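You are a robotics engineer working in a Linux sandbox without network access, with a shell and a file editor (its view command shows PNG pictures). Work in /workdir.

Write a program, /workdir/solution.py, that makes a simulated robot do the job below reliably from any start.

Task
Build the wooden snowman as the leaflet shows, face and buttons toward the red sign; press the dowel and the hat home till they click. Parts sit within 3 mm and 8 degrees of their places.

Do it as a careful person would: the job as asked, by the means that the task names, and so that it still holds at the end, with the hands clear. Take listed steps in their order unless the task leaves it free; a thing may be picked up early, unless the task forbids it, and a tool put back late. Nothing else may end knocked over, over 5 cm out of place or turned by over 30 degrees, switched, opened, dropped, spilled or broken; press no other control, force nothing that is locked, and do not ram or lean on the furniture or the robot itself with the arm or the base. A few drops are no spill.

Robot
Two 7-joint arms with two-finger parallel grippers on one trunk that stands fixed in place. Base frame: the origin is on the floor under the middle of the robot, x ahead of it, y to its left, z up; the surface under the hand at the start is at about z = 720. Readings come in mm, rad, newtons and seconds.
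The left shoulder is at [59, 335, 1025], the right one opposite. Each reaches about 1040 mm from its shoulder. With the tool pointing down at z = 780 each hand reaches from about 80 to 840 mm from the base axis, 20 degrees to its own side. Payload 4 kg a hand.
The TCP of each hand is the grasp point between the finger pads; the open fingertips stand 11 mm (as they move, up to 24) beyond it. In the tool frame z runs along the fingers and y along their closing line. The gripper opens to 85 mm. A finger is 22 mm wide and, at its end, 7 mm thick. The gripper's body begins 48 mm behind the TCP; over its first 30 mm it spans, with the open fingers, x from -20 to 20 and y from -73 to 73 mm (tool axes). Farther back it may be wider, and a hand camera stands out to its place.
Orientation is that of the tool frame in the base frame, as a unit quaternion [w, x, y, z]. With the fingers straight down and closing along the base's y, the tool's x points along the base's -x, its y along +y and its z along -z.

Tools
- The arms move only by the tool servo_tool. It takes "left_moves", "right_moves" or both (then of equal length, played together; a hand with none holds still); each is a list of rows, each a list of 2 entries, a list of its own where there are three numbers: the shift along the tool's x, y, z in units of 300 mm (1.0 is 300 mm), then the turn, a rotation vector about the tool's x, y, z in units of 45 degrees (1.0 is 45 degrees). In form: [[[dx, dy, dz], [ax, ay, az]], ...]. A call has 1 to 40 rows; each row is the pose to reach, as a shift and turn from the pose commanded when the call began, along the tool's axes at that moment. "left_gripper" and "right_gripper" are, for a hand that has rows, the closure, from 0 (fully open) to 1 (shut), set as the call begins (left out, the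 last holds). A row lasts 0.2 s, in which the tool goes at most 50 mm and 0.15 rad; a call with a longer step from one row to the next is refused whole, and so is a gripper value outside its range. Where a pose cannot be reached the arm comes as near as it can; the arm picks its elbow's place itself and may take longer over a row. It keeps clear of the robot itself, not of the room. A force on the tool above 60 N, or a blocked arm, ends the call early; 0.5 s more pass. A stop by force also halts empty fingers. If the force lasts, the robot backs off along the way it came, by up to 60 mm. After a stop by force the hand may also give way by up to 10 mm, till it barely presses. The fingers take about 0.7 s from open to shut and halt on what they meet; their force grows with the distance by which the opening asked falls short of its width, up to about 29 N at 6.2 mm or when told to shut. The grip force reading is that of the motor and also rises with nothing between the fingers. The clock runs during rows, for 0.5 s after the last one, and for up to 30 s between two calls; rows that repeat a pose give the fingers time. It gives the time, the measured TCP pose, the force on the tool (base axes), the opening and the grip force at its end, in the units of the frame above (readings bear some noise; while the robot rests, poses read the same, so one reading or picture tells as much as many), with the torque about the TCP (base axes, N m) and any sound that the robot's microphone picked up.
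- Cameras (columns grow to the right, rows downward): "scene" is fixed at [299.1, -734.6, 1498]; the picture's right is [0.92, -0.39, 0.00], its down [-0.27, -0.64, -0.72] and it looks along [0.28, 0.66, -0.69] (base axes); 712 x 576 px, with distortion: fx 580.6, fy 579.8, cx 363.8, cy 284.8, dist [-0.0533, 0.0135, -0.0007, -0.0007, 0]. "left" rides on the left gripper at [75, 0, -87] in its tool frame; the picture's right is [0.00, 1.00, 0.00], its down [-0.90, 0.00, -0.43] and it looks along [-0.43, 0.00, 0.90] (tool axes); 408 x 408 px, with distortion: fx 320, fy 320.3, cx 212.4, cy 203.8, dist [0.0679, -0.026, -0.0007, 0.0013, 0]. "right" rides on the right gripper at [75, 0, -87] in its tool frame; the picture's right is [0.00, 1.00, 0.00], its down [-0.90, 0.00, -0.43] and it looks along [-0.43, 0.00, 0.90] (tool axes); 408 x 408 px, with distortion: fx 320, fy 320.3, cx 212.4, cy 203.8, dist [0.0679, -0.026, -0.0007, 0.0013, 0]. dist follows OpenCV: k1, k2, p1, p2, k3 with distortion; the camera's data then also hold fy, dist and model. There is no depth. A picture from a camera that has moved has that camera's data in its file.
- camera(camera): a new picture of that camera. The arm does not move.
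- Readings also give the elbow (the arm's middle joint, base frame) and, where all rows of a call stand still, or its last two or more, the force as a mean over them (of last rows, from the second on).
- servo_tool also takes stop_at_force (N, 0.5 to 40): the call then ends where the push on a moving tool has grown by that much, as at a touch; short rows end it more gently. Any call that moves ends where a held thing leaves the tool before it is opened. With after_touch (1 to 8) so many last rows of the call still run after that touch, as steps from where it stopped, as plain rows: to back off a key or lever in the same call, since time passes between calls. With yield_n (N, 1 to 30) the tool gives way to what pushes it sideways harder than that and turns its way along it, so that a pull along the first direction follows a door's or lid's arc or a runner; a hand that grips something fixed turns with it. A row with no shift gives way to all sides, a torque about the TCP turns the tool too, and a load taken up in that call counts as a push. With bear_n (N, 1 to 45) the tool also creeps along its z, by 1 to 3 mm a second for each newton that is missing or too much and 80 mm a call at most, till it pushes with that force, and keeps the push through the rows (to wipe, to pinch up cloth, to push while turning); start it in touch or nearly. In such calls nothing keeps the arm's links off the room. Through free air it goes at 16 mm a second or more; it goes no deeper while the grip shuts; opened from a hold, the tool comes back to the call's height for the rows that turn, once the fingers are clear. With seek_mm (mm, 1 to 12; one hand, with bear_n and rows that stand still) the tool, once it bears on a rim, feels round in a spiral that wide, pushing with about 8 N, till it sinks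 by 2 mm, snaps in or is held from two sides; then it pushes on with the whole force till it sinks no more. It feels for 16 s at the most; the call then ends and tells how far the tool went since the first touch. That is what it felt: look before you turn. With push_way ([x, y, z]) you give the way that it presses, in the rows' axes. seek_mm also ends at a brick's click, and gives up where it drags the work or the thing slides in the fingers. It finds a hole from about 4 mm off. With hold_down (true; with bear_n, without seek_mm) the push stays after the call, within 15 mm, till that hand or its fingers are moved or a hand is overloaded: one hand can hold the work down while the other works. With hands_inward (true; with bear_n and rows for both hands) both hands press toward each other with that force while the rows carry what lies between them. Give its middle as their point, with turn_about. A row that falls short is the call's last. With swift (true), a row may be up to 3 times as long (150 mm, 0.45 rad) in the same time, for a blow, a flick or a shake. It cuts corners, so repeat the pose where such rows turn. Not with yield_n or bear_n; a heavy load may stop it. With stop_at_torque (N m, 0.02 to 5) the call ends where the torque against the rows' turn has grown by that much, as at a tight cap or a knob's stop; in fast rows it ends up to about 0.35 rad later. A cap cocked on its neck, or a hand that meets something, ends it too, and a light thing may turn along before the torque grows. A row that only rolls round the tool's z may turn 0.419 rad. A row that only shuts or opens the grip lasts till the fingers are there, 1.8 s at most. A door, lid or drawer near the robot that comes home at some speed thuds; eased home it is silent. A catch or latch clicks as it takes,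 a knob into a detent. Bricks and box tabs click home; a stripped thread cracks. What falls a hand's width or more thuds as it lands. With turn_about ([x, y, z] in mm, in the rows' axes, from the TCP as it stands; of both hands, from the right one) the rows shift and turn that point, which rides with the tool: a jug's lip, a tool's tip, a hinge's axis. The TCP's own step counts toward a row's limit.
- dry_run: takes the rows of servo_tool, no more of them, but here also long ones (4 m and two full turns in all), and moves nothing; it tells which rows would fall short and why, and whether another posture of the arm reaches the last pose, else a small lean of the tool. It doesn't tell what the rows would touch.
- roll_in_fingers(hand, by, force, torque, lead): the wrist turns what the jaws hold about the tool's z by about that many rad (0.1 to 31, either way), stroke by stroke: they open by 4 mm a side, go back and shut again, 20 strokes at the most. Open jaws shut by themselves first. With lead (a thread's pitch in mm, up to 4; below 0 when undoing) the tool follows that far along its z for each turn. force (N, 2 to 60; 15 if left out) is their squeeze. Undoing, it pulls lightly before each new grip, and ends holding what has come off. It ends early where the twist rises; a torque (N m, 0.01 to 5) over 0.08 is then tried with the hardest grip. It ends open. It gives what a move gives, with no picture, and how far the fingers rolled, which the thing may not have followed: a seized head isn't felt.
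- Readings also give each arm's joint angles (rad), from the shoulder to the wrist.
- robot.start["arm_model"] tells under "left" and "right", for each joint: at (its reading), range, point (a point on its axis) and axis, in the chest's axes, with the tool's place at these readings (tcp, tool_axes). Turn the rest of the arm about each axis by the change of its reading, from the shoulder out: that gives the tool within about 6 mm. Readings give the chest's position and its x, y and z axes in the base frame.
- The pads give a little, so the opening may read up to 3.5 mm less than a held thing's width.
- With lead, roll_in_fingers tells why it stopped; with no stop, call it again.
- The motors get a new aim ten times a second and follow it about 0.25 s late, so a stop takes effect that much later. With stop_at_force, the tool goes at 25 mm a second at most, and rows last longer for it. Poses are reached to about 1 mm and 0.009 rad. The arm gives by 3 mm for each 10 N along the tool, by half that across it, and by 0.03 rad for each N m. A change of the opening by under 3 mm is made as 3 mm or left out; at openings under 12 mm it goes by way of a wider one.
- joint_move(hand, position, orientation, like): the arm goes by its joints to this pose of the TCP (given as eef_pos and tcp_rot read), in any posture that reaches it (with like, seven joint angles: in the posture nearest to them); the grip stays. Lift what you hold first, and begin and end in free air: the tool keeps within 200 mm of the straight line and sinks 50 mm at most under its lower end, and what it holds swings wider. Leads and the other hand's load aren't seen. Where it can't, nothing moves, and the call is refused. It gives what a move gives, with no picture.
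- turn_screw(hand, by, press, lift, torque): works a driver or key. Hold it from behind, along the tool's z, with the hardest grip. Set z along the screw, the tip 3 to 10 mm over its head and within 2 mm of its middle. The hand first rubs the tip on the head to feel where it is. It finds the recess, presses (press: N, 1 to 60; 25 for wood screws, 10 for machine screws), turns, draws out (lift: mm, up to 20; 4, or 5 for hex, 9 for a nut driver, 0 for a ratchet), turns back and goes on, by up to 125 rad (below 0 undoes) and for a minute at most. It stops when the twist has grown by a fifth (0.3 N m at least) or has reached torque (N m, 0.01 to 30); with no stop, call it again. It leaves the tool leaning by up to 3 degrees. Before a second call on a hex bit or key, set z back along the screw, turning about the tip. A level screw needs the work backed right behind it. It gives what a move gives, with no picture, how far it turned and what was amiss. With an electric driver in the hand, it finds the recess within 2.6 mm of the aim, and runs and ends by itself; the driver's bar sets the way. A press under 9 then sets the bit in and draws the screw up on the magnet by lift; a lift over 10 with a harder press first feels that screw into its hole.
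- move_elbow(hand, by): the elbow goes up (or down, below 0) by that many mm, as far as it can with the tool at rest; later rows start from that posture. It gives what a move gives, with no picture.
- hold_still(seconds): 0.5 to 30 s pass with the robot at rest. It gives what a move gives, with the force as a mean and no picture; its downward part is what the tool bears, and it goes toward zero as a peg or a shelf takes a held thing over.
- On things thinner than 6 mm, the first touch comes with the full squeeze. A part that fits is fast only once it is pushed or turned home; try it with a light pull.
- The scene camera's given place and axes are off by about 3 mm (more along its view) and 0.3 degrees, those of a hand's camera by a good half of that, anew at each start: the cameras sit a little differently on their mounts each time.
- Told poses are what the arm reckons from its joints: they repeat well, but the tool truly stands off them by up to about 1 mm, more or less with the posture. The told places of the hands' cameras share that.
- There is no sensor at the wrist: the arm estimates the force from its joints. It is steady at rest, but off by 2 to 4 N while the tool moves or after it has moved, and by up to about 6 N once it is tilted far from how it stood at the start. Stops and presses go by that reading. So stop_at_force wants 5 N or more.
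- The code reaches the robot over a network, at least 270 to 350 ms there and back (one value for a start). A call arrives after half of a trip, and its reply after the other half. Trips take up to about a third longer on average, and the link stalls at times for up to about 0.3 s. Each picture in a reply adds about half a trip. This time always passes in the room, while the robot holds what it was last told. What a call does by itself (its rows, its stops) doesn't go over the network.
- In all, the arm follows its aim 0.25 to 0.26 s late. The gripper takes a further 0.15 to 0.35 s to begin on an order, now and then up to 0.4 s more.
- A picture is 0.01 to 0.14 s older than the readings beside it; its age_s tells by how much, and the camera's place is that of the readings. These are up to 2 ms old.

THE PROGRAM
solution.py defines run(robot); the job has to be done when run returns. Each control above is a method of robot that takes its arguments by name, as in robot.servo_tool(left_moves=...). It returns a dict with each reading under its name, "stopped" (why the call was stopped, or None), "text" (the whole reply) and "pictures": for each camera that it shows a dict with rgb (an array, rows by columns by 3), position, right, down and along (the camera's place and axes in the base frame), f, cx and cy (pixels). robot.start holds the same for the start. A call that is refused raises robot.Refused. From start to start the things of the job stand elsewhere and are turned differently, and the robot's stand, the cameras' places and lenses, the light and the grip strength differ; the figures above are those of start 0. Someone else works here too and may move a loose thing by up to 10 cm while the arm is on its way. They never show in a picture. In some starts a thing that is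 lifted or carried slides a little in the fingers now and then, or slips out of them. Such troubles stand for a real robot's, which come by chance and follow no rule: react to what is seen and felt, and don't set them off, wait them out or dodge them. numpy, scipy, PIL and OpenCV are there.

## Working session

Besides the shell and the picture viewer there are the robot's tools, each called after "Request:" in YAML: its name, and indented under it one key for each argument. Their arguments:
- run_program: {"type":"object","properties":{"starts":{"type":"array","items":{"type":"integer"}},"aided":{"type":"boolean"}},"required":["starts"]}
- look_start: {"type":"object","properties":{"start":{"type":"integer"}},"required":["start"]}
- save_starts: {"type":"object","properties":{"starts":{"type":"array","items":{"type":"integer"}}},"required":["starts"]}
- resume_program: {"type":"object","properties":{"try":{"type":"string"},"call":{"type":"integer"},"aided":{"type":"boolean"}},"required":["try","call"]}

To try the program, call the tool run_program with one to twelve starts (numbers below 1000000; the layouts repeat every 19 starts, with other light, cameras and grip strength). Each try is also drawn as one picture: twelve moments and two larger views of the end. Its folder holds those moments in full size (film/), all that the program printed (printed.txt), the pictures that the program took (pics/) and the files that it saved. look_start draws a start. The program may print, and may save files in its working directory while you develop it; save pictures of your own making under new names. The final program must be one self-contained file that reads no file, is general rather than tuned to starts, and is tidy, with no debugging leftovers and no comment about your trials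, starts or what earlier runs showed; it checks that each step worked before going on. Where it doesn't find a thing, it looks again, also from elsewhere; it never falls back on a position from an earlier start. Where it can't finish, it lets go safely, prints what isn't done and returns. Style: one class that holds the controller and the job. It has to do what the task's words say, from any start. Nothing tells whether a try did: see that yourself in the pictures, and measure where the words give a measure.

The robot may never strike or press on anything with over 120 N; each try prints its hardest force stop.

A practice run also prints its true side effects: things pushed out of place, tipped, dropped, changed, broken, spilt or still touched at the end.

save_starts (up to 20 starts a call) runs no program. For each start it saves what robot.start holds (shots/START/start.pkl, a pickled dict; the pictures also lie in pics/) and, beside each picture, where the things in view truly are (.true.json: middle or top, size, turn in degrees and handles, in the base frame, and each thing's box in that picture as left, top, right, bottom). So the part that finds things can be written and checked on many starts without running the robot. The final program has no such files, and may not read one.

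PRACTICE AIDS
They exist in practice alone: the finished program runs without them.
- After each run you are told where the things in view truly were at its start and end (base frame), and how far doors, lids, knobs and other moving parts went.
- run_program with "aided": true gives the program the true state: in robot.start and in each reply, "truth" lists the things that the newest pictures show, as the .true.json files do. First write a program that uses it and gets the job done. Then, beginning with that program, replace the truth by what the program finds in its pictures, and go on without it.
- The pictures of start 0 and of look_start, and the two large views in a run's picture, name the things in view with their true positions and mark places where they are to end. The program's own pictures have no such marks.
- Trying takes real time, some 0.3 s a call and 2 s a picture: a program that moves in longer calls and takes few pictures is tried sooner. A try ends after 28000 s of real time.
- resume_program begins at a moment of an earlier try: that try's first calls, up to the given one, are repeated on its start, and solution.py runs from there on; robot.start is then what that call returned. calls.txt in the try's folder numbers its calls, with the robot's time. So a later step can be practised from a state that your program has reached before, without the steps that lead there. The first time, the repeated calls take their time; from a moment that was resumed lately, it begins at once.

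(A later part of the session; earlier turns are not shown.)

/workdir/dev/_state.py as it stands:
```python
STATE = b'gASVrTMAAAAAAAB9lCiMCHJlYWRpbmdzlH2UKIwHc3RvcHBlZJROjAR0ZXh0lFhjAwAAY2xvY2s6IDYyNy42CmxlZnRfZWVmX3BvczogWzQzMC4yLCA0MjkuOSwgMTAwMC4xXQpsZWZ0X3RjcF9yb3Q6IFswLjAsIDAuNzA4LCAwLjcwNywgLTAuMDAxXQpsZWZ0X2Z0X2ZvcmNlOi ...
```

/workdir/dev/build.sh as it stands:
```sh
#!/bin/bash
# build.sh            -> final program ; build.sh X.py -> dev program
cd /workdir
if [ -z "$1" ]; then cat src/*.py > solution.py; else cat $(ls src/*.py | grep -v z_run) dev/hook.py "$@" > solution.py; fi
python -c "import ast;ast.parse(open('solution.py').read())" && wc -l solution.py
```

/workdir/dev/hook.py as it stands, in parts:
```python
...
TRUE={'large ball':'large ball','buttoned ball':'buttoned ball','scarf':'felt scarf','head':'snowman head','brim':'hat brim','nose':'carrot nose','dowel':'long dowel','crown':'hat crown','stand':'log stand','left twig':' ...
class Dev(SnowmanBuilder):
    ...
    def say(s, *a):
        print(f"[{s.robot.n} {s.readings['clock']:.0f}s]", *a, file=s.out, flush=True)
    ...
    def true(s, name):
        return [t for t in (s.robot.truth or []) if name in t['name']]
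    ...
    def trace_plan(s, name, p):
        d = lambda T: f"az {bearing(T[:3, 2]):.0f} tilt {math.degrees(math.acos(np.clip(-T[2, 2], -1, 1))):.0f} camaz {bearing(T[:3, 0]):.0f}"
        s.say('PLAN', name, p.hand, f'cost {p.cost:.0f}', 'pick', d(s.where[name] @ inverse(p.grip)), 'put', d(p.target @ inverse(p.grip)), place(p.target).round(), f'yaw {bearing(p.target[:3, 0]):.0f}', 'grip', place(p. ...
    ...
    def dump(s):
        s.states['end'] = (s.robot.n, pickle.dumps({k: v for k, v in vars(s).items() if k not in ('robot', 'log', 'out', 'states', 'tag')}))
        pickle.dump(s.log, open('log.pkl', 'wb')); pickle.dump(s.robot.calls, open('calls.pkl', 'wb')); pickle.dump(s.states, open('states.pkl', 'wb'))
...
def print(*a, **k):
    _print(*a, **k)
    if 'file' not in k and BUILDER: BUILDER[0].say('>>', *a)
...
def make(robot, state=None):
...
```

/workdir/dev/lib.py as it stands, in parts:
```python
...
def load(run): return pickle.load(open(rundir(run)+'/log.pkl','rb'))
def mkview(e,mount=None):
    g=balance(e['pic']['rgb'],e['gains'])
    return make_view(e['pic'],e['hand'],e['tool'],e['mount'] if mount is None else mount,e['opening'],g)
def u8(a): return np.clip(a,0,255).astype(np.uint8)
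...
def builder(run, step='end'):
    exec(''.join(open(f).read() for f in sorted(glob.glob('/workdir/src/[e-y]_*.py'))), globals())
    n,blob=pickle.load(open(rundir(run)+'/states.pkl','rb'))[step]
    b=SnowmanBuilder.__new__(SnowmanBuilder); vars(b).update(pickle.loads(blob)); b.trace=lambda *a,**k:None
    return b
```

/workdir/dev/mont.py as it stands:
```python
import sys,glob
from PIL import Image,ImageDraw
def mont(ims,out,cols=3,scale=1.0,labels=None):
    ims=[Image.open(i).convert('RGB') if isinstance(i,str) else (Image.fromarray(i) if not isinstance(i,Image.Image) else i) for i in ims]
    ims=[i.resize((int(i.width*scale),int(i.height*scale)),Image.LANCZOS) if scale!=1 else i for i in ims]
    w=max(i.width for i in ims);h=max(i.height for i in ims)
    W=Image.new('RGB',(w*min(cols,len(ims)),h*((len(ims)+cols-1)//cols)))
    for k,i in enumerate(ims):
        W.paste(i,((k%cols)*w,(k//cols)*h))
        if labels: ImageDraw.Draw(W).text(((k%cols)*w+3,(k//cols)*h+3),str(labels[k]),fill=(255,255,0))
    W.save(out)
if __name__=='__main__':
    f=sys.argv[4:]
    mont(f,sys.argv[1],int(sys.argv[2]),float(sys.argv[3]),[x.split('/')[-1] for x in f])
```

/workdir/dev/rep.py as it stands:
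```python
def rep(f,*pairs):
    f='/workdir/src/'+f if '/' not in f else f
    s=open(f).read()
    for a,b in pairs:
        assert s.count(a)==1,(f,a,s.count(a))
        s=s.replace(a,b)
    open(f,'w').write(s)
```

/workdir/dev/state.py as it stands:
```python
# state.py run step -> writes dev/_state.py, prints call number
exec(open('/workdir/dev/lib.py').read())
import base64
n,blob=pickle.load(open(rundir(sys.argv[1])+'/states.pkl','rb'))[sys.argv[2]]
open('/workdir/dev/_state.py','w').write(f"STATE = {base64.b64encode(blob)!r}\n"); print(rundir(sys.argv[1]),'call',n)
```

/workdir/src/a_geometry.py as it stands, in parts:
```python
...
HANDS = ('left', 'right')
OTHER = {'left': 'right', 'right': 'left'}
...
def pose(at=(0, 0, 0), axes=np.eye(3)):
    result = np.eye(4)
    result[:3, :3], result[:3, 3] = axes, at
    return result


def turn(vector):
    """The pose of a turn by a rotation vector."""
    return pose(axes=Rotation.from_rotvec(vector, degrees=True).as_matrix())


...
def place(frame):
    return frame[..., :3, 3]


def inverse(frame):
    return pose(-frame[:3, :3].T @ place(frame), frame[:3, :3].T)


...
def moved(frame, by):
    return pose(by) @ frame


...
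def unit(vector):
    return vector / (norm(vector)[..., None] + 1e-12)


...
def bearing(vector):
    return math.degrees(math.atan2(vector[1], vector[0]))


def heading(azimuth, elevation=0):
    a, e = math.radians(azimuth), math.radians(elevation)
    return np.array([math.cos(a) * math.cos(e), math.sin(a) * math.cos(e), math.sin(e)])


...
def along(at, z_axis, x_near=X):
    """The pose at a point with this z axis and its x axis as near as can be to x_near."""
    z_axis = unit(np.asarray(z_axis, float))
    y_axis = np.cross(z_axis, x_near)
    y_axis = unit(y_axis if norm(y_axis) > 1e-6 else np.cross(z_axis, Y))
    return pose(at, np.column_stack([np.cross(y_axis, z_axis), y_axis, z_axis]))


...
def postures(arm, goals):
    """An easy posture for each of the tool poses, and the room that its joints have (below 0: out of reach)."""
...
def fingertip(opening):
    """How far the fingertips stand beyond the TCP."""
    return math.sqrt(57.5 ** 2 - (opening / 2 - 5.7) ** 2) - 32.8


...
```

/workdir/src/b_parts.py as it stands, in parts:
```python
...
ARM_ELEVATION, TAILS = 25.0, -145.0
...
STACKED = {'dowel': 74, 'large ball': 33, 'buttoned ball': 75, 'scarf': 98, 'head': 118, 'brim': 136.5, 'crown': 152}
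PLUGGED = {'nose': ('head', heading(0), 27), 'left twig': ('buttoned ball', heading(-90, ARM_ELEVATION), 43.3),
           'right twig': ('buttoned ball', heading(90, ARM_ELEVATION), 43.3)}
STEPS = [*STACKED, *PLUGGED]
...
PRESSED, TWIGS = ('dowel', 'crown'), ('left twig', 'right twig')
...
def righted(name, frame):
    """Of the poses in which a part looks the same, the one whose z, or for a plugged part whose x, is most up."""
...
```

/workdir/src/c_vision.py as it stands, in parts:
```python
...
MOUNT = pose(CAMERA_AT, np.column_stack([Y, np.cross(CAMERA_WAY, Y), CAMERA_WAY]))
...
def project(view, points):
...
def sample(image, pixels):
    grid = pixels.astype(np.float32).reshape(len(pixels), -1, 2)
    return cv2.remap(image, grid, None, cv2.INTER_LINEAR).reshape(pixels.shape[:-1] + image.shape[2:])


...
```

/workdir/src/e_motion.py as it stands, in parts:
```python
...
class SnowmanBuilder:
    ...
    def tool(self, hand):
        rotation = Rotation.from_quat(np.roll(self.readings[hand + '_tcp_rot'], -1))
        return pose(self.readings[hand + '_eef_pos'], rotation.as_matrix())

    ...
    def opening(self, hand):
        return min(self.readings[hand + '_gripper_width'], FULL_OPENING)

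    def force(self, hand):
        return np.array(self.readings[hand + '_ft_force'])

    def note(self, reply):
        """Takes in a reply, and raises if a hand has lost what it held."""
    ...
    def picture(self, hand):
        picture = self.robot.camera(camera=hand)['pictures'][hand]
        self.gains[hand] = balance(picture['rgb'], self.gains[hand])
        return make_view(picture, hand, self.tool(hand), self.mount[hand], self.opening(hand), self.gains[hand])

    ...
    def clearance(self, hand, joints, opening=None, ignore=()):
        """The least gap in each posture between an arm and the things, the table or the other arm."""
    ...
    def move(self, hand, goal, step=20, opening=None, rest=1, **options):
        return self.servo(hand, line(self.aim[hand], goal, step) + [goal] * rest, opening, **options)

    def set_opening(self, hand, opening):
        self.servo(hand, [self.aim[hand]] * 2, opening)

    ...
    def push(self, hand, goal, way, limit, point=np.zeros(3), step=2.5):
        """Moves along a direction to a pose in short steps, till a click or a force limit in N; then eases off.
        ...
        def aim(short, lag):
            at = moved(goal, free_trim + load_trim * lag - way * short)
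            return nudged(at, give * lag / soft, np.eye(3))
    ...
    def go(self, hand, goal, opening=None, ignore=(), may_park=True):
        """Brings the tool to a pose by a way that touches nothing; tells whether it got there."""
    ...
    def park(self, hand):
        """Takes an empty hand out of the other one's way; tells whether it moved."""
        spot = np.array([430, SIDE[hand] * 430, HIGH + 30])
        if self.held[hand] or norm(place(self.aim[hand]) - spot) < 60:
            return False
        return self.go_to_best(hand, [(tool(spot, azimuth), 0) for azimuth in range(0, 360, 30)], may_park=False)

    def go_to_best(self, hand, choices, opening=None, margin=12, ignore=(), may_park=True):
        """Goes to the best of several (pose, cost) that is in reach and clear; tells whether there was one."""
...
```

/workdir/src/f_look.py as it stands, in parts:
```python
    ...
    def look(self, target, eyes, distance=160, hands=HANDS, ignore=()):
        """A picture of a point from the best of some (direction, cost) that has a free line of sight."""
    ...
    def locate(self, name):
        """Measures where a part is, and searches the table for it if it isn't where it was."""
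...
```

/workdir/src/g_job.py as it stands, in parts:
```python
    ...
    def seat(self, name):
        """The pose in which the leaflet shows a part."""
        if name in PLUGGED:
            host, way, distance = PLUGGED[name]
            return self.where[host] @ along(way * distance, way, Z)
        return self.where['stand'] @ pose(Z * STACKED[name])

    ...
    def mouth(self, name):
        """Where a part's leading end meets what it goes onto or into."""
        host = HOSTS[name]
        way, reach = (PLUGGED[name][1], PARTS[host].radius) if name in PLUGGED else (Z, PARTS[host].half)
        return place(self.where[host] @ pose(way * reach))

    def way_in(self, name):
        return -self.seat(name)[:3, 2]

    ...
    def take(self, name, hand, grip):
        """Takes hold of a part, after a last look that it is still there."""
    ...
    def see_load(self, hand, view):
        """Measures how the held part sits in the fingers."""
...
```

```bash
cd /workdir && python dev/state.py 25:2 end; cat > dev/x7.py <<'E'
def truth(b, names=('nose','head','crown','stand','buttoned ball','left twig')):
    b.say('TRUTH', ' '.join(f"{n[:4]}{[int(c) for c in t['centre']]}y{t['yaw']:.0f}t{t['tilt']}" for n in names for t in b.true(TRUE[n]) if t['centre'][2]>800 or n=='stand'))
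def run(robot):
    b = make(robot, STATE)
    try:
        b.tag='side'
        b.where['nose']=pose((572,-62,855), b.seat('nose')[:3,:3])
        b.park('right')
        # leaflet close-ups
        n=-b.leaflet[:3,0]
        for aside,up in ((-168,50),(-84,55),(0,55),(84,55)):
            at=place(b.leaflet@pose((0,aside,up)))
            try:
                b.look(at,[(n,0),(unit(n+Z*0.3),10)],130,hands=['right'])
            except RuntimeError as e: b.say(e)
        b.park('right')
        top=place(b.seat('crown'))
        b.go('left', tool(top+Z*60,0,0,0), 60)
        b.move('left', tool(top+Z*18,0,0,0), step=8); b.set_opening('left',0)
        b.say('grip',b.opening('left'),place(b.tool('left')))
        b.move('left', moved(b.aim['left'],-X*2),step=2)
        at=tool(place(b.where['nose'])-X*(20+fingertip(0)+12),0,80,180)@pose((8,0,0))
        b.say(b.go('right', moved(at,-X*30), 0, may_park=False)); b.picture('right'); truth(b)
        b.move('right', at, step=10)
        for d in (10,14,18,22,26,30):
            b.move('right', moved(at,X*d), step=4); b.picture('right'); b.say(d, place(b.tool('right')), b.force('right'), b.force('left')); truth(b)
        b.move('right', moved(at,-X*20), step=10); b.picture('right'); truth(b)
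        b.set_opening('left',60); b.move('left', moved(b.aim['left'],Z*50)); b.picture('right'); truth(b)
    finally:
        b.dump()
E
dev/build.sh dev/_state.py dev/x7.py
```

```text
/workdir/runs/025_start2 call 42
1702 solution.py
```

Request:
resume_program:
  try: "025_start2"
  call: 349
  aided: true

```text
start 2: the program ran to its end; ended at 752 s after 26 calls; force stops 0; side effects: none; picture: runs/026_start2/film.png
truly, at the start (base frame, mm): large ball middle [616.0, 63.0, 749.0], turned 120.0 degrees; buttoned ball middle [468.0, -334.0, 745.0], turned -176.0 degrees; felt scarf middle [613.0, 285.0, 730.0], turned -152.0 degrees; snowman head middle [432.0, -205.0, 742.0], turned -155.0 degrees; hat brim middle [655.0, -285.0, 737.0], turned -90.0 degrees; carrot nose middle [535.0, 205.0, 742.0], turned 180.0 degrees; twig arm middle [515.0, 297.0, 742.0], turned 90.0 degrees; twig arm middle [525.0, -397.0, 742.0], turned -90.0 degrees; long dowel middle [665.0, -185.0, 804.0], turned 180.0 degrees; hat crown middle [612.0, -413.0, 739.0], turned -43.0 degrees; log stand middle [595.0, -65.0, 743.0], turned -90.0 degrees; snowman project board middle [575.0, -65.0, 738.0], turned -90.0 degrees; snowman leaflet middle [856.0, -39.0, 853.0], turned -93.0 degrees
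truly, at the end (base frame, mm): large ball middle [597.0, -63.0, 769.0], turned -180.0 degrees; buttoned ball middle [598.0, -63.0, 811.0], turned -90.0 degrees; felt scarf middle [603.0, -60.0, 834.0], turned -91.0 degrees; snowman head middle [600.0, -63.0, 854.0], turned -91.0 degrees; hat brim middle [600.0, -63.0, 872.0], turned 89.0 degrees; carrot nose middle [570.0, -62.0, 854.0], turned 179.0 degrees; twig arm middle [525.0, -397.0, 742.0], turned -90.0 degrees; hat crown middle [600.0, -62.0, 889.0], turned -44.0 degrees; snowman project board middle [575.0, -65.0, 738.0], turned -90.0 degrees; log stand middle [597.0, -63.0, 743.0], turned -90.0 degrees; snowman leaflet middle [856.0, -39.0, 853.0], turned -93.0 degrees
```

```bash
cd /workdir && cut -c1-200 runs/026_start2/trace.txt | tail -22; python - <<'E'
exec(open('/workdir/dev/lib.py').read())
L=load('26:2'); b=builder('26:2')
print([e['n'] for e in L])
def flat(e):
    v=mkview(e); c=place(v.camera); w=v.camera[:3,2]; n=b.leaflet[:3,0]
    p=c+w*((place(b.leaflet)-c)@n)/(w@n)
    g=np.arange(-60,60,0.15)
    P=p-g[None,:,None]*b.leaflet[:3,1]-g[:,None,None]*b.leaflet[:3,2]
    return u8(sample(v.image,project(v,P)))
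mont([flat(e) for e in L[:4]],'/workdir/v/a.png',2,1,[str(e['n']) for e in L])
E
```

```text
[1 704s] there is no free place to look from
[1 704s] there is no free place to look from
[1 704s] there is no free place to look from
[1 704s] there is no free place to look from
[5 720s] grip 28.8 [595.8 -63.  905.8]
[6 721s] False
[7 721s] TRUTH nose[571, -62, 855]y179t1 head[600, -63, 854]y-91t1 crow[600, -62, 888]y-44t2 stan[597, -64, 743]y-90t0 butt[598, -63, 811]y-90t1
[11 735s] 10 [527.5 -61.7 863.2] [-1.9  2.1  2.7] [ 1.1  1.  -0.4]
[11 735s] TRUTH nose[571, -62, 854]y179t0 head[600, -63, 854]y-91t1 crow[600, -62, 889]y-44t2 stan[596, -63, 743]y-90t0 butt[598, -63, 811]y-90t1
[13 737s] 14 [531.  -61.4 863. ] [-1.8  1.7  2.4] [ 1.3  0.9 -0.1]
[13 737s] TRUTH nose[570, -62, 854]y179t0 head[600, -63, 854]y-91t1 crow[600, -62, 889]y-44t2 stan[596, -63, 743]y-90t0 butt[598, -63, 811]y-90t1
[15 739s] 18 [534.7 -61.8 862.9] [-0.6  1.6  2.7] [ 1.4  0.9 -0.2]
[15 739s] TRUTH nose[570, -62, 854]y179t0 head[600, -63, 854]y-91t1 crow[600, -62, 889]y-44t2 stan[596, -63, 743]y-90t0 butt[598, -63, 811]y-90t1
[17 740s] 22 [538.9 -61.9 863.5] [-0.8  1.4  2.2] [ 1.4  1.  -0.3]
[17 740s] TRUTH nose[570, -62, 854]y179t0 head[600, -63, 854]y-91t1 crow[600, -62, 889]y-44t2 stan[596, -63, 743]y-90t0 butt[598, -63, 811]y-90t0
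[19 742s] 26 [542.9 -61.7 863.1] [-1.8  1.1  2.2] [1.3 0.8 0. ]
[19 742s] TRUTH nose[570, -62, 854]y179t0 head[600, -63, 854]y-91t1 crow[600, -62, 889]y-44t2 stan[597, -63, 743]y-90t0 butt[598, -63, 811]y-90t0
[21 744s] 30 [547.2 -61.6 863.1] [-2.4  1.2  1.7] [ 1.2  0.8 -0.2]
[21 744s] TRUTH nose[570, -62, 854]y179t0 head[600, -63, 854]y-91t1 crow[600, -62, 889]y-44t2 stan[597, -63, 743]y-90t0 butt[598, -63, 811]y-90t0
[23 747s] TRUTH nose[570, -62, 854]y179t1 head[600, -63, 854]y-91t1 crow[600, -62, 889]y-44t2 stan[597, -63, 743]y-90t0 butt[598, -63, 811]y-90t0
[26 751s] TRUTH nose[570, -62, 854]y179t1 head[600, -63, 854]y-91t1 crow[600, -62, 889]y-44t1 stan[597, -63, 743]y-90t0 butt[598, -63, 811]y-90t0
[7, 11, 13, 15, 17, 19, 21, 23, 26]
```

```bash
cd /workdir && python dev/state.py 26:2 end; python - <<'E'
exec(open('/workdir/dev/lib.py').read())
b=builder('26:2'); print(b.leaflet.round(2), place(b.aim['left']), place(b.aim['right']))
n=-b.leaflet[:3,0]
for hand in HANDS:
 for aside,up in ((-168,50),(-84,55),(0,55),(84,55)):
  at=place(b.leaflet@pose((0,aside,up)))
  for distance in (130,150,170):
    ch=[along(at + w * distance, -w) @ turn(Z * roll) @ turn(X * -8) @ inverse(MOUNT) for w in (n,unit(n+Z*0.3),unit(n+Z*0.6)) for roll in range(0,360,30)]
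    j,room=postures(b.arms[hand],ch); cl=b.clearance(hand,j,85,('other arm',))
    print(hand,aside,distance,(room>0.12).sum(),((room>0.12)&(cl>12)).sum(),end=' | ')
  print()
E
```

```text
/workdir/runs/026_start2 call 26
[[  0.9    0.03   0.44 763.45]
 [ -0.03   1.    -0.02 -31.  ]
 [ -0.44   0.     0.9  720.  ]
 [  0.     0.     0.     1.  ]] [594.1  -63.16 956.  ] [496.97 -62.   862.88]
left -168 130 18 1 | left -168 150 19 5 | left -168 170 21 8 | 
left -84 130 25 0 | left -84 150 26 5 | left -84 170 28 8 | 
left 0 130 29 0 | left 0 150 30 9 | left 0 170 31 14 | 
left 84 130 32 2 | left 84 150 32 16 | left 84 170 31 22 | 
right -168 130 31 1 | right -168 150 31 10 | right -168 170 31 20 | 
right -84 130 32 0 | right -84 150 29 8 | right -84 170 30 15 | 
right 0 130 29 0 | right 0 150 30 7 | right 0 170 30 12 | 
right 84 130 27 2 | right 84 150 29 14 | right 84 170 29 17 | 
```

```bash
cd /workdir && cat > dev/x7.py <<'E'
def truth(b, names=('nose','head','crown','stand','buttoned ball','left twig')):
    b.say('TRUTH', ' '.join(f"{n[:4]}{[int(c) for c in t['centre']]}y{t['yaw']:.0f}t{t['tilt']}" for n in names for t in b.true(TRUE[n]) if t['centre'][2]>800 or n=='stand'))
def run(robot):
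    b = make(robot, STATE)
    try:
        b.tag='side'
        b.set_opening('right',0)
        top=place(b.seat('crown'))+X*3
        b.move('left', tool(top+Z*60,0,90*0,90), step=8); 
        b.move('left', tool(top+Z*16,0,0,90), step=8) if False else None
        b.move('left', tool(top+Z*60,0,0,0), step=8)
        b.move('left', tool(top+Z*16,0,0,0), step=8); b.set_opening('left',0)
        b.move('left', moved(b.aim['left'],-X*4),step=2)
        at=tool(np.array([570,-62,854])-X*(20+fingertip(0)+12),0,80,180)@pose((4,0,0))
        b.move('right', at, step=10); b.picture('right'); truth(b)
        for d in (12,16,20,24,28,32,36):
            b.move('right', moved(at,X*d), step=4); b.picture('right'); b.say(d, place(b.tool('right')), b.force('right'), b.force('left')); truth(b)
        b.move('right', moved(at,-X*20), step=10); b.picture('right'); truth(b)
        b.set_opening('left',60); b.move('left', moved(b.aim['left'],Z*50)); b.picture('right'); truth(b)
        b.park('left')
        n=-b.leaflet[:3,0]
        b.tag='leaf'
        for aside,up in ((-168,50),(-84,55),(0,55),(84,55)):
            at=place(b.leaflet@pose((0,aside,up)))
            ch=[(along(at + w * 150, -w) @ turn(Z * roll) @ turn(X * -8) @ inverse(MOUNT),c) for w,c in ((n,0),(unit(n+Z*0.3),20),(unit(n+Z*0.6),40)) for roll in range(0,360,30)]
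            if b.go_to_best('right',ch,85): b.picture('right')
    finally:
        b.dump()
E
sed -i '/tool(top+Z\*60,0,90\*0,90)/d; /if False else None/d' dev/x7.py; dev/build.sh dev/_state.py dev/x7.py
```

```text
1698 solution.py
```

Request:
resume_program:
  try: "026_start2"
  call: 375
  aided: true

```text
start 2: the program ran to its end; ended at 813 s after 38 calls; force stops 0; side effects: none; picture: runs/027_start2/film.png
truly, at the start (base frame, mm): large ball middle [616.0, 63.0, 749.0], turned 120.0 degrees; buttoned ball middle [468.0, -334.0, 745.0], turned -176.0 degrees; felt scarf middle [613.0, 285.0, 730.0], turned -152.0 degrees; snowman head middle [432.0, -205.0, 742.0], turned -155.0 degrees; hat brim middle [655.0, -285.0, 737.0], turned -90.0 degrees; carrot nose middle [535.0, 205.0, 742.0], turned 180.0 degrees; twig arm middle [515.0, 297.0, 742.0], turned 90.0 degrees; twig arm middle [525.0, -397.0, 742.0], turned -90.0 degrees; long dowel middle [665.0, -185.0, 804.0], turned 180.0 degrees; hat crown middle [612.0, -413.0, 739.0], turned -43.0 degrees; log stand middle [595.0, -65.0, 743.0], turned -90.0 degrees; snowman project board middle [575.0, -65.0, 738.0], turned -90.0 degrees; snowman leaflet middle [856.0, -39.0, 853.0], turned -93.0 degrees
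truly, at the end (base frame, mm): large ball middle [633.0, -61.0, 769.0], turned -179.0 degrees; buttoned ball middle [632.0, -62.0, 811.0], turned -94.0 degrees; felt scarf middle [637.0, -59.0, 834.0], turned -94.0 degrees; snowman head middle [633.0, -61.0, 854.0], turned -94.0 degrees; hat brim middle [632.0, -62.0, 872.0], turned 74.0 degrees; carrot nose middle [554.0, -52.0, 732.0], turned -79.0 degrees; twig arm middle [515.0, 297.0, 742.0], turned 90.0 degrees; twig arm middle [525.0, -397.0, 742.0], turned -90.0 degrees; hat crown middle [633.0, -62.0, 889.0], turned -44.0 degrees; snowman leaflet middle [856.0, -39.0, 853.0], turned -93.0 degrees; log stand middle [633.0, -61.0, 743.0], turned -90.0 degrees; snowman project board middle [575.0, -65.0, 738.0], turned -90.0 degrees
```

```bash
cd /workdir && cut -c1-200 runs/027_start2/trace.txt | tail -22; python - <<'E'
exec(open('/workdir/dev/lib.py').read())
L=[e for e in load('27:2') if e['tag']=='leaf']; b=builder('27:2')
print([e['n'] for e in L])
def flat(e):
    v=mkview(e); c=place(v.camera); w=v.camera[:3,2]; n=b.leaflet[:3,0]
    p=c+w*((place(b.leaflet)-c)@n)/(w@n)
    g=np.arange(-60,60,0.15)
    P=p-g[None,:,None]*b.leaflet[:3,1]-g[:,None,None]*b.leaflet[:3,2]
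    return u8(sample(v.image,project(v,P)))
mont([flat(e) for e in L[:4]],'/workdir/v/a.png',2,1,[str(e['n']) for e in L])
E
```

```text
[7 762s] TRUTH nose[567, -62, 854]y179t2 head[597, -63, 854]y-90t0 crow[596, -62, 889]y-44t1 stan[595, -63, 743]y-90t0 butt[596, -63, 811]y-90t0
[9 764s] 12 [524.4 -60.9 857.8] [-6.6  0.   4.1] [ 2.5 -0.4 -0.3]
[9 764s] TRUTH nose[568, -62, 853]y179t2 head[597, -62, 854]y-91t0 crow[597, -62, 889]y-44t1 stan[595, -63, 743]y-90t0 butt[596, -63, 811]y-90t0
[11 766s] 16 [527.  -60.8 858.1] [-10.6   0.7   4.9] [ 5.9 -0.7  0. ]
[11 766s] TRUTH nose[570, -61, 853]y179t2 head[599, -62, 854]y-91t0 crow[599, -61, 889]y-43t1 stan[597, -63, 743]y-90t0 butt[598, -62, 811]y-89t0
[13 768s] 20 [530.6 -60.8 858.4] [-11.6   0.8   4.3] [ 6.5 -0.8 -0.4]
[13 768s] TRUTH nose[573, -61, 853]y-180t0 head[601, -61, 853]y-90t0 crow[600, -61, 889]y-43t1 stan[598, -62, 743]y-90t0 butt[599, -62, 811]y-89t0
[15 770s] 24 [532.6 -60.  857.7] [-15.1   0.3   5.5] [ 9.6 -0.7 -0.4]
[15 770s] TRUTH nose[576, -60, 853]y180t1 head[603, -61, 853]y-91t1 crow[601, -60, 889]y-43t0 stan[601, -62, 743]y-89t0 butt[602, -61, 811]y-89t1
[17 772s] 28 [535.3 -59.8 857.7] [-16.2   0.7   3.6] [11.2 -0.7 -1. ]
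[17 772s] TRUTH nose[578, -60, 853]y-179t2 head[605, -60, 854]y-90t2 crow[603, -60, 890]y-43t2 stan[608, -61, 744]y-89t1 butt[606, -60, 812]y-88t3
[19 774s] 32 [539.5 -59.7 856.6] [-17.1   1.7   3. ] [12.3 -0.3  0.2]
[19 774s] TRUTH nose[582, -60, 853]y-179t6 head[609, -59, 856]y-90t6 crow[605, -59, 891]y-43t5 stan[618, -60, 746]y-89t3 butt[612, -59, 814]y-88t6
[21 776s] 36 [543.2 -59.8 855.6] [-15.4   2.1   2.5] [11.8  0.4  2.1]
[21 776s] TRUTH nose[586, -60, 854]y-180t10 head[612, -60, 859]y-90t11 crow[605, -60, 892]y-44t10 stan[631, -60, 749]y-89t7 butt[619, -60, 817]y-88t11
[23 779s] TRUTH nose[581, -62, 854]y-178t12 head[608, -62, 859]y-89t12 crow[600, -62, 892]y-45t12 stan[630, -61, 750]y-90t8 butt[616, -61, 817]y-89t12
[26 783s] TRUTH nose[602, -59, 854]y177t2 head[633, -60, 854]y-92t1 crow[634, -59, 889]y-44t1 stan[633, -61, 743]y-90t0 butt[633, -60, 811]y-92t0
[35 804s]    CALL servo_tool None ['heard: thud']
[32, 34, 36, 38]
```

View /workdir/v/a.png

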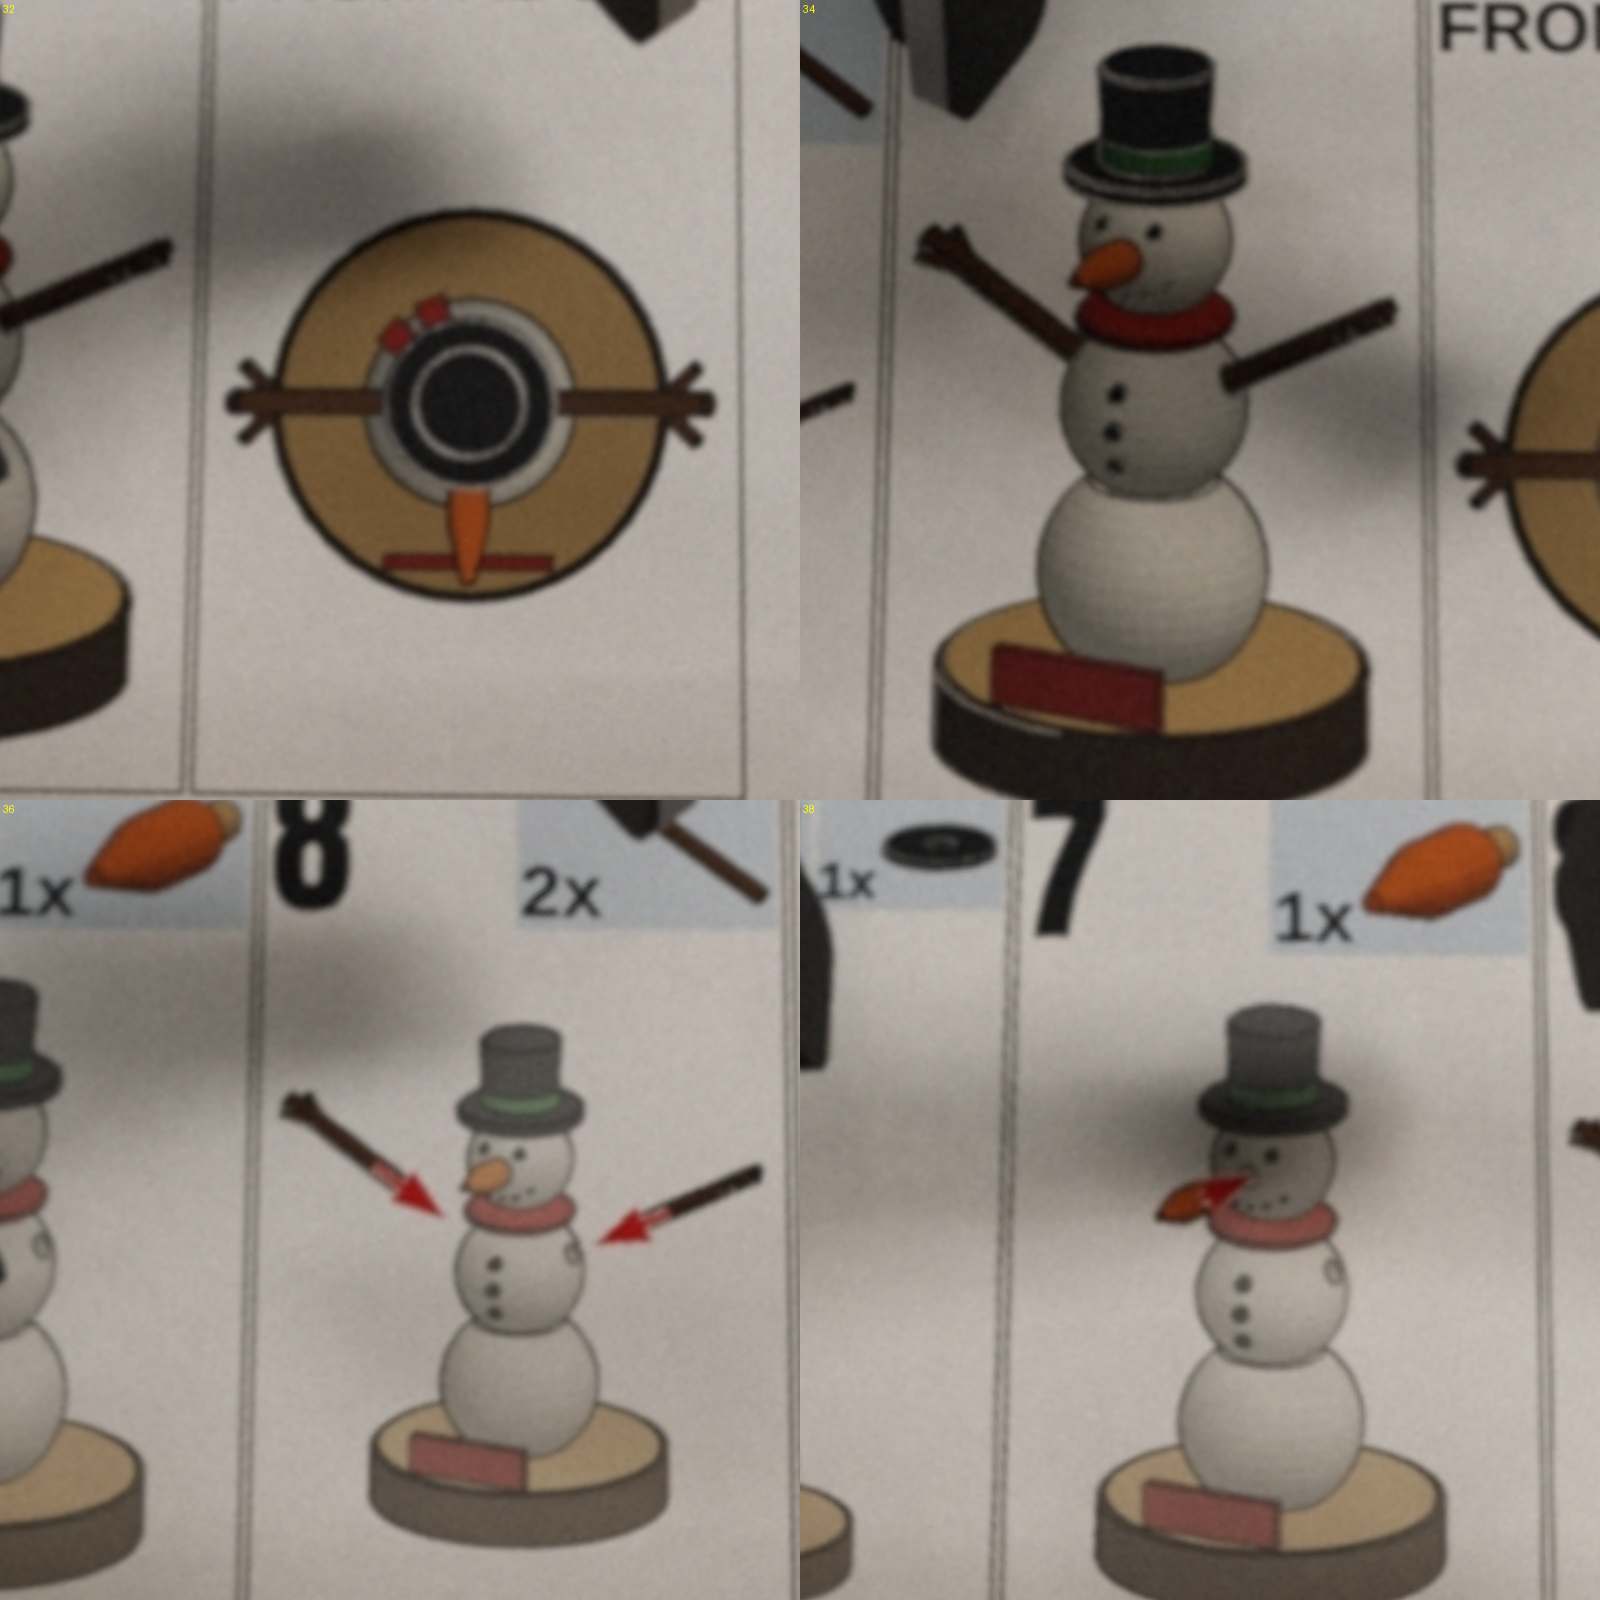

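```bash
cd /workdir && cp v/a.png v/leaf1.png; python dev/state.py 25:2 end; cat > dev/x7.py <<'E'
def truth(b, names=('nose','head','crown','stand','buttoned ball','left twig')):
    b.say('TRUTH', ' '.join(f"{n[:4]}{[int(c) for c in t['centre']]}y{t['yaw']:.0f}t{t['tilt']}" for n in names for t in b.true(TRUE[n]) if t['centre'][2]>800 or n=='stand'))
def run(robot):
    b = make(robot, STATE)
    try:
        b.tag='side'
        b.where['nose']=pose((572,-62,855), b.seat('nose')[:3,:3])
        b.park('left')
        b.look(np.array([580,-63,854.]), [(heading(-a, u), abs(a-90)+u) for a in (90,100,110) for u in (5,15,25)], 170, hands=['right'], ignore=STEPS); truth(b)
        at=tool((585,-63,854),-90,85,180)@pose(-Z*8)
        b.say(b.go('left', at@pose(-Z*60), 85, may_park=False))
        b.move('left', at, step=10); b.picture('right'); truth(b)
        for w in (74,70,67,64,60,80):
            b.set_opening('left', w); b.picture('right'); b.say(w, b.opening('left'), b.readings['left_finger_force'], b.force('left')); truth(b)
        b.note(b.robot.hold_still(seconds=20)); b.picture('right'); truth(b)
        b.move('left', at@pose(-Z*70), step=10)
        g=tool((570-17,-62,875),0,0,180)
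        b.say(b.go('left', moved(g,Z*70), 27, may_park=False)); b.move('left', g, step=10); b.set_opening('left',0); b.picture('right'); truth(b)
        for d in (2,4,6,8,10):
            b.move('left', moved(g,-X*d)); b.picture('right'); b.say(d, place(b.tool('left')), b.force('left')); truth(b)
    finally:
        b.dump()
E
dev/build.sh dev/_state.py dev/x7.py
```

```text
/workdir/runs/025_start2 call 42
1694 solution.py
```

Request:
resume_program:
  try: "025_start2"
  call: 349
  aided: true

```text
start 2: the program ran to its end; ended at 790 s after 37 calls; force stops 0; side effects: snow nose is still touched; picture: runs/028_start2/film.png
truly, at the start (base frame, mm): large ball middle [616.0, 63.0, 749.0], turned 120.0 degrees; buttoned ball middle [468.0, -334.0, 745.0], turned -176.0 degrees; felt scarf middle [613.0, 285.0, 730.0], turned -152.0 degrees; snowman head middle [432.0, -205.0, 742.0], turned -155.0 degrees; hat brim middle [655.0, -285.0, 737.0], turned -90.0 degrees; carrot nose middle [535.0, 205.0, 742.0], turned 180.0 degrees; twig arm middle [515.0, 297.0, 742.0], turned 90.0 degrees; twig arm middle [525.0, -397.0, 742.0], turned -90.0 degrees; long dowel middle [665.0, -185.0, 804.0], turned 180.0 degrees; hat crown middle [612.0, -413.0, 739.0], turned -43.0 degrees; log stand middle [595.0, -65.0, 743.0], turned -90.0 degrees; snowman project board middle [575.0, -65.0, 738.0], turned -90.0 degrees; snowman leaflet middle [856.0, -39.0, 853.0], turned -93.0 degrees
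truly, at the end (base frame, mm): large ball middle [597.0, -63.0, 769.0], turned -180.0 degrees; buttoned ball middle [598.0, -63.0, 811.0], turned -90.0 degrees; felt scarf middle [603.0, -61.0, 834.0], turned -91.0 degrees; snowman head middle [599.0, -63.0, 854.0], turned -94.0 degrees; hat brim middle [598.0, -63.0, 872.0], turned 86.0 degrees; carrot nose middle [566.0, -62.0, 855.0], turned -180.0 degrees; twig arm middle [515.0, 297.0, 742.0], turned 90.0 degrees; twig arm middle [525.0, -397.0, 742.0], turned -90.0 degrees; hat crown middle [599.0, -63.0, 889.0], turned -44.0 degrees; log stand middle [597.0, -64.0, 743.0], turned -90.0 degrees; snowman project board middle [575.0, -65.0, 738.0], turned -90.0 degrees; snowman leaflet middle [856.0, -39.0, 853.0], turned -93.0 degrees
```

```bash
cd /workdir && cut -c1-200 runs/028_start2/trace.txt | tail -30; python - <<'E'
exec(open('/workdir/dev/lib.py').read())
L=[e for e in load('28:2') if e['tag']=='side']
def crop(e):
    v=mkview(e); c=project(v,np.array([580,-63,854.])); z=2.6
    return cv2.warpAffine(u8(v.image),np.array([[z,0,160-z*c[0]],[0,z,160-z*c[1]]]),(320,320),flags=cv2.INTER_CUBIC)
mont([crop(e) for e in L],'/workdir/v/a.png',5,1,[str(e['n']) for e in L])
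E
```

```text
[4 712s] TRUTH nose[572, -62, 855]y179t1 head[602, -63, 854]y-91t2 crow[602, -63, 888]y-44t2 stan[597, -64, 743]y-90t0 butt[598, -63, 811]y-90t2
[7 730s] True
[9 732s] TRUTH nose[572, -62, 855]y179t1 head[602, -63, 854]y-91t2 crow[602, -63, 888]y-44t2 stan[597, -64, 743]y-90t0 butt[598, -63, 811]y-90t2
[11 734s] 74 74.4 0.1 [-0.3 -2.4 -3.1]
[11 734s] TRUTH nose[572, -62, 855]y179t1 head[602, -63, 854]y-91t2 crow[602, -63, 888]y-44t2 stan[597, -64, 743]y-90t0 butt[598, -63, 811]y-90t2
[13 737s] 70 70.5 0.1 [-0.3 -2.5 -3.1]
[13 737s] TRUTH nose[572, -62, 855]y179t1 head[602, -63, 854]y-91t2 crow[602, -63, 888]y-44t2 stan[597, -64, 743]y-90t0 butt[598, -63, 811]y-90t2
[15 739s] 67 67.2 0.0 [-0.3 -2.3 -3.1]
[15 739s] TRUTH nose[572, -63, 855]y179t2 head[601, -63, 854]y-91t2 crow[601, -63, 888]y-44t2 stan[597, -64, 743]y-90t0 butt[598, -63, 811]y-89t2
[17 741s] 64 65.7 4.5 [-0.4 -2.3 -2.8]
[17 741s] TRUTH nose[573, -63, 855]y180t3 head[600, -63, 854]y-91t1 crow[601, -63, 888]y-44t2 stan[597, -64, 743]y-90t0 butt[598, -63, 811]y-90t1
[19 743s] 60 65.7 27.2 [-0.7 -2.4 -3.1]
[19 743s] TRUTH nose[573, -63, 855]y-180t3 head[600, -63, 854]y-91t1 crow[601, -63, 888]y-44t2 stan[597, -64, 743]y-90t0 butt[598, -63, 811]y-90t1
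[21 746s] 80 80.4 0.1 [-0.3 -2.4 -3.2]
[21 746s] TRUTH nose[573, -63, 855]y179t2 head[600, -63, 854]y-92t1 crow[600, -63, 888]y-44t1 stan[597, -64, 743]y-90t0 butt[598, -63, 811]y-90t1
[23 767s] TRUTH nose[573, -63, 855]y179t2 head[600, -63, 854]y-92t1 crow[600, -63, 888]y-44t1 stan[597, -64, 743]y-90t0 butt[598, -63, 811]y-90t1
[24 770s] False
[27 780s] TRUTH nose[574, -62, 855]y179t2 head[601, -63, 854]y-92t2 crow[601, -63, 889]y-44t2 stan[597, -64, 743]y-90t0 butt[598, -63, 811]y-90t1
[29 782s] 2 [551.1 -62.2 874.9] [ 0.9  0.5 -0.6]
[29 782s] TRUTH nose[572, -62, 855]y180t3 head[600, -62, 854]y-93t1 crow[601, -63, 888]y-44t2 stan[597, -64, 743]y-90t0 butt[598, -63, 811]y-90t1
[31 784s] 4 [548.8 -61.6 874.8] [ 1.3  0.1 -0.8]
[31 784s] TRUTH nose[571, -61, 855]y180t3 head[600, -62, 854]y-94t1 crow[600, -63, 889]y-44t1 stan[597, -64, 743]y-90t0 butt[598, -63, 811]y-90t1
[33 786s] 6 [547.3 -61.7 875.1] [ 1.5 -0.1 -0.9]
[33 786s] TRUTH nose[569, -61, 855]y-180t3 head[599, -62, 854]y-95t1 crow[600, -63, 889]y-44t1 stan[597, -64, 743]y-90t0 butt[598, -63, 811]y-90t0
[35 787s] 8 [544.6 -62.  874.8] [ 1.   0.1 -1.2]
[35 787s] TRUTH nose[567, -62, 855]y-180t3 head[599, -63, 854]y-94t1 crow[600, -63, 889]y-44t1 stan[597, -64, 743]y-90t0 butt[598, -63, 811]y-90t0
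[37 789s] 10 [543.5 -62.2 874.9] [ 1.1  0.3 -1.9]
[37 789s] TRUTH nose[566, -62, 855]y-180t3 head[599, -63, 854]y-94t0 crow[599, -63, 889]y-44t1 stan[597, -64, 743]y-90t0 butt[598, -63, 811]y-90t0
```

View /workdir/v/a.png

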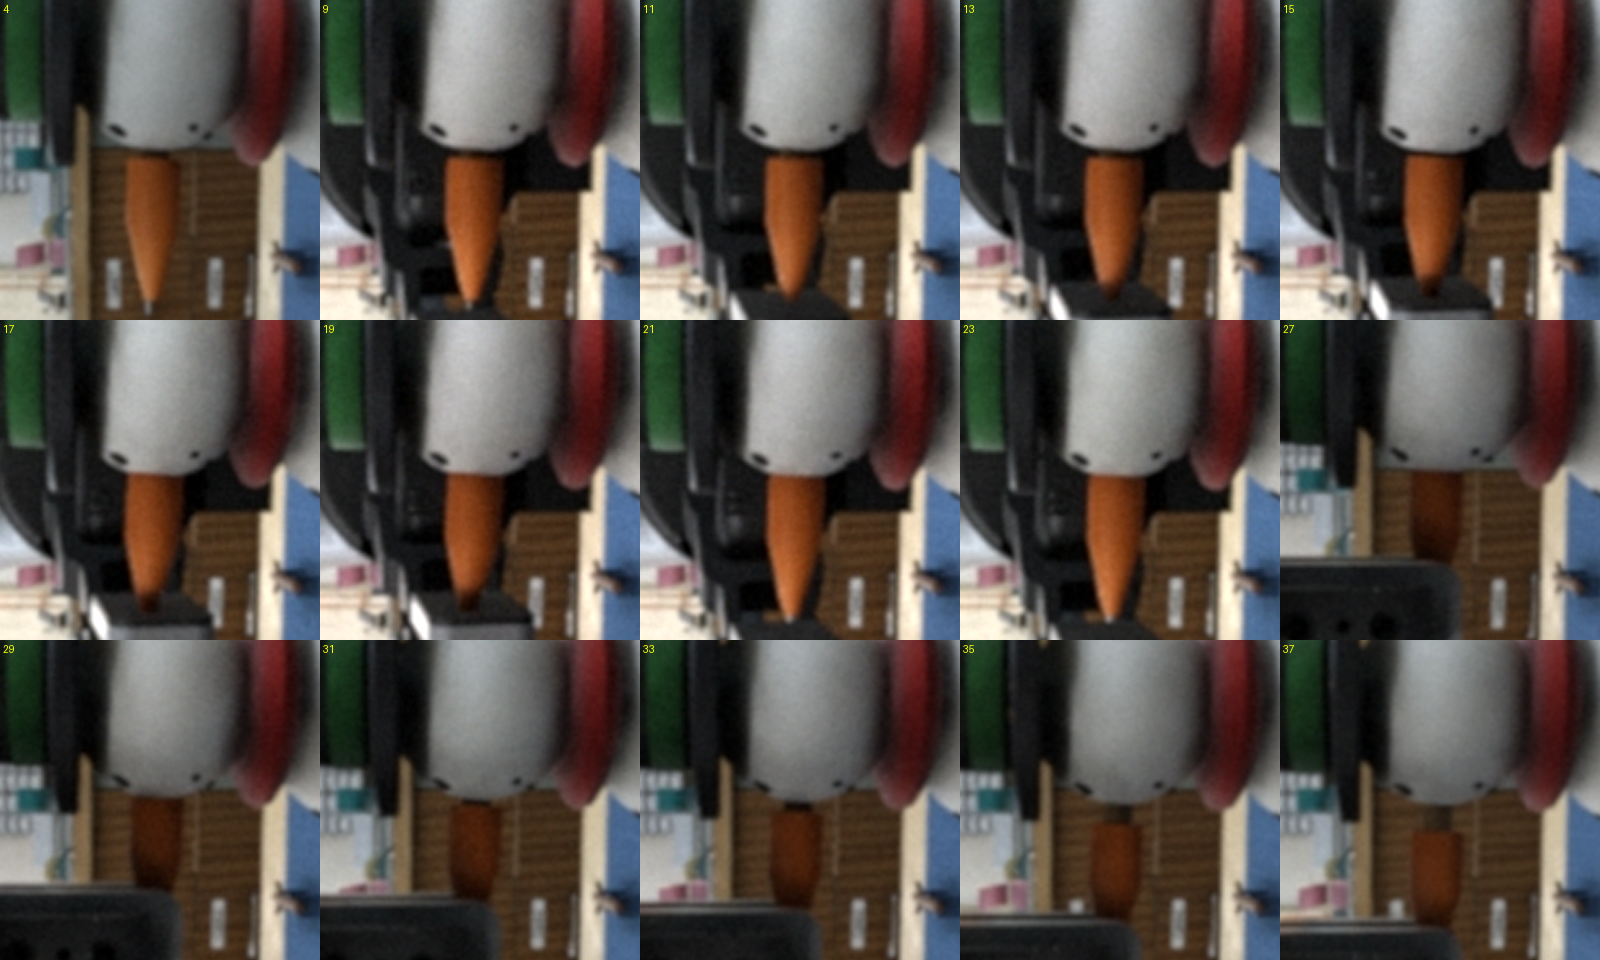

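```bash
cd /workdir && python - <<'E'
exec(open('dev/rep.py').read())
rep('b_parts.py',("heading(-90, ARM_ELEVATION), 43.3)","heading(-90, ARM_ELEVATION), 38.5)"),("heading(90, ARM_ELEVATION), 43.3)","heading(90, ARM_ELEVATION), 38.5)"))
E
cat > dev/x7.py <<'E'
def truth(b, names=('left twig','buttoned ball','crown','stand')):
    b.say('TRUTH', ' '.join(f"{n[:4]}{[int(c) for c in t['centre']]}y{t['yaw']:.0f}t{t['tilt']}" for n in names for t in b.true(TRUE[n]) if t['centre'][2]>800 or n=='stand'))
def run(robot):
    b = make(robot, STATE)
    try:
        b.where['nose']=pose((572,-62,855), b.seat('nose')[:3,:3]); b.built.append('nose')
        b.where['buttoned ball']=moved(b.where['buttoned ball'], np.array([598.3,-63,811])-place(b.where['buttoned ball']))
        name='left twig'
        b.locate(name)
        plan=b.plan(name); hand=plan.hand; b.trace_plan(name,plan); eye=OTHER[hand]
        b.take(name,hand,plan.grip)
        b.move(hand, moved(b.aim[hand], Z*25), step=10)
        b.see_load(hand,b.picture(hand))
        load=b.held[hand]
        home=b.seat(name)@inverse(load.grip); way=b.way_in(name)
        b.say(b.go(hand, moved(home,-way*30)))
        b.tag='side'
        b.look(b.mouth(name), [(heading(180+a, u), abs(a)+u) for a in (-20,-10,0,10,20) for u in (5,15,25)], 150, hands=[eye], ignore=STEPS); truth(b)
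        b.picture(hand)
        for d in (20,17,14,11,8,5,2,0,-2):
            b.push(hand, moved(home,-way*d), way, 5, step=3); b.say(d, place(b.tool(hand)@load.grip), b.force(hand)); b.picture(eye); truth(b)
        b.set_opening(hand, 22); b.held[hand]=None; b.picture(eye); truth(b)
        b.move(hand, b.aim[hand] @ pose(-Z * 45), step=12); b.picture(eye); truth(b)
        b.note(b.robot.hold_still(seconds=10)); b.picture(eye); truth(b)
    finally:
        b.dump()
E
dev/build.sh dev/_state.py dev/x7.py; python - <<'E'
exec(open('/workdir/dev/lib.py').read())
b=builder('25:2'); b.where['nose']=b.seat('nose'); b.built.append('nose')
d=lambda T: f"az {bearing(T[:3, 2]):.0f} tilt {math.degrees(math.acos(np.clip(-T[2, 2], -1, 1))):.0f} camaz {bearing(T[:3, 0]):.0f}"
for n in TWIGS:
    b.where[n]=righted(n,b.where[n]); p=b.plan(n); print(p.hand,p.cost,d(b.where[n]@inverse(p.grip)),d(p.target@inverse(p.grip)),place(p.target),place(p.grip))
E
```

```text
1698 solution.py
left 26.325643953170054 az -90 tilt 45 camaz 90 az -91 tilt 20 camaz 89 [597.38 -26.7  827.27] [ 6.55  0.   20.62]
right 1013.0617344456015 az 90 tilt 45 camaz -90 az 90 tilt 45 camaz -90 [ 500.   -220.    729.25] [ 6.55  0.   20.62]
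```

Request:
resume_program:
  try: "025_start2"
  call: 349
  aided: true

```text
start 2: the program ran to its end; ended at 775 s after 47 calls; force stops 0; side effects: none; picture: runs/029_start2/film.png
truly, at the start (base frame, mm): large ball middle [616.0, 63.0, 749.0], turned 120.0 degrees; buttoned ball middle [468.0, -334.0, 745.0], turned -176.0 degrees; felt scarf middle [613.0, 285.0, 730.0], turned -152.0 degrees; snowman head middle [432.0, -205.0, 742.0], turned -155.0 degrees; hat brim middle [655.0, -285.0, 737.0], turned -90.0 degrees; carrot nose middle [535.0, 205.0, 742.0], turned 180.0 degrees; twig arm middle [515.0, 297.0, 742.0], turned 90.0 degrees; twig arm middle [525.0, -397.0, 742.0], turned -90.0 degrees; long dowel middle [665.0, -185.0, 804.0], turned 180.0 degrees; hat crown middle [612.0, -413.0, 739.0], turned -43.0 degrees; log stand middle [595.0, -65.0, 743.0], turned -90.0 degrees; snowman project board middle [575.0, -65.0, 738.0], turned -90.0 degrees; snowman leaflet middle [856.0, -39.0, 853.0], turned -93.0 degrees
truly, at the end (base frame, mm): large ball middle [597.0, -65.0, 769.0], turned -179.0 degrees; buttoned ball middle [598.0, -66.0, 811.0], turned -98.0 degrees; felt scarf middle [604.0, -65.0, 834.0], turned -101.0 degrees; snowman head middle [600.0, -66.0, 854.0], turned -100.0 degrees; hat brim middle [600.0, -66.0, 872.0], turned 80.0 degrees; carrot nose middle [570.0, -61.0, 854.0], turned 169.0 degrees; twig arm middle [604.0, -30.0, 828.0], turned 81.0 degrees; twig arm middle [525.0, -397.0, 742.0], turned -90.0 degrees; hat crown middle [600.0, -67.0, 889.0], turned -44.0 degrees; log stand middle [597.0, -65.0, 743.0], turned -90.0 degrees; snowman project board middle [575.0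, -65.0, 738.0], turned -90.0 degrees; snowman leaflet middle [856.0, -39.0, 853.0], turned -93.0 degrees
```

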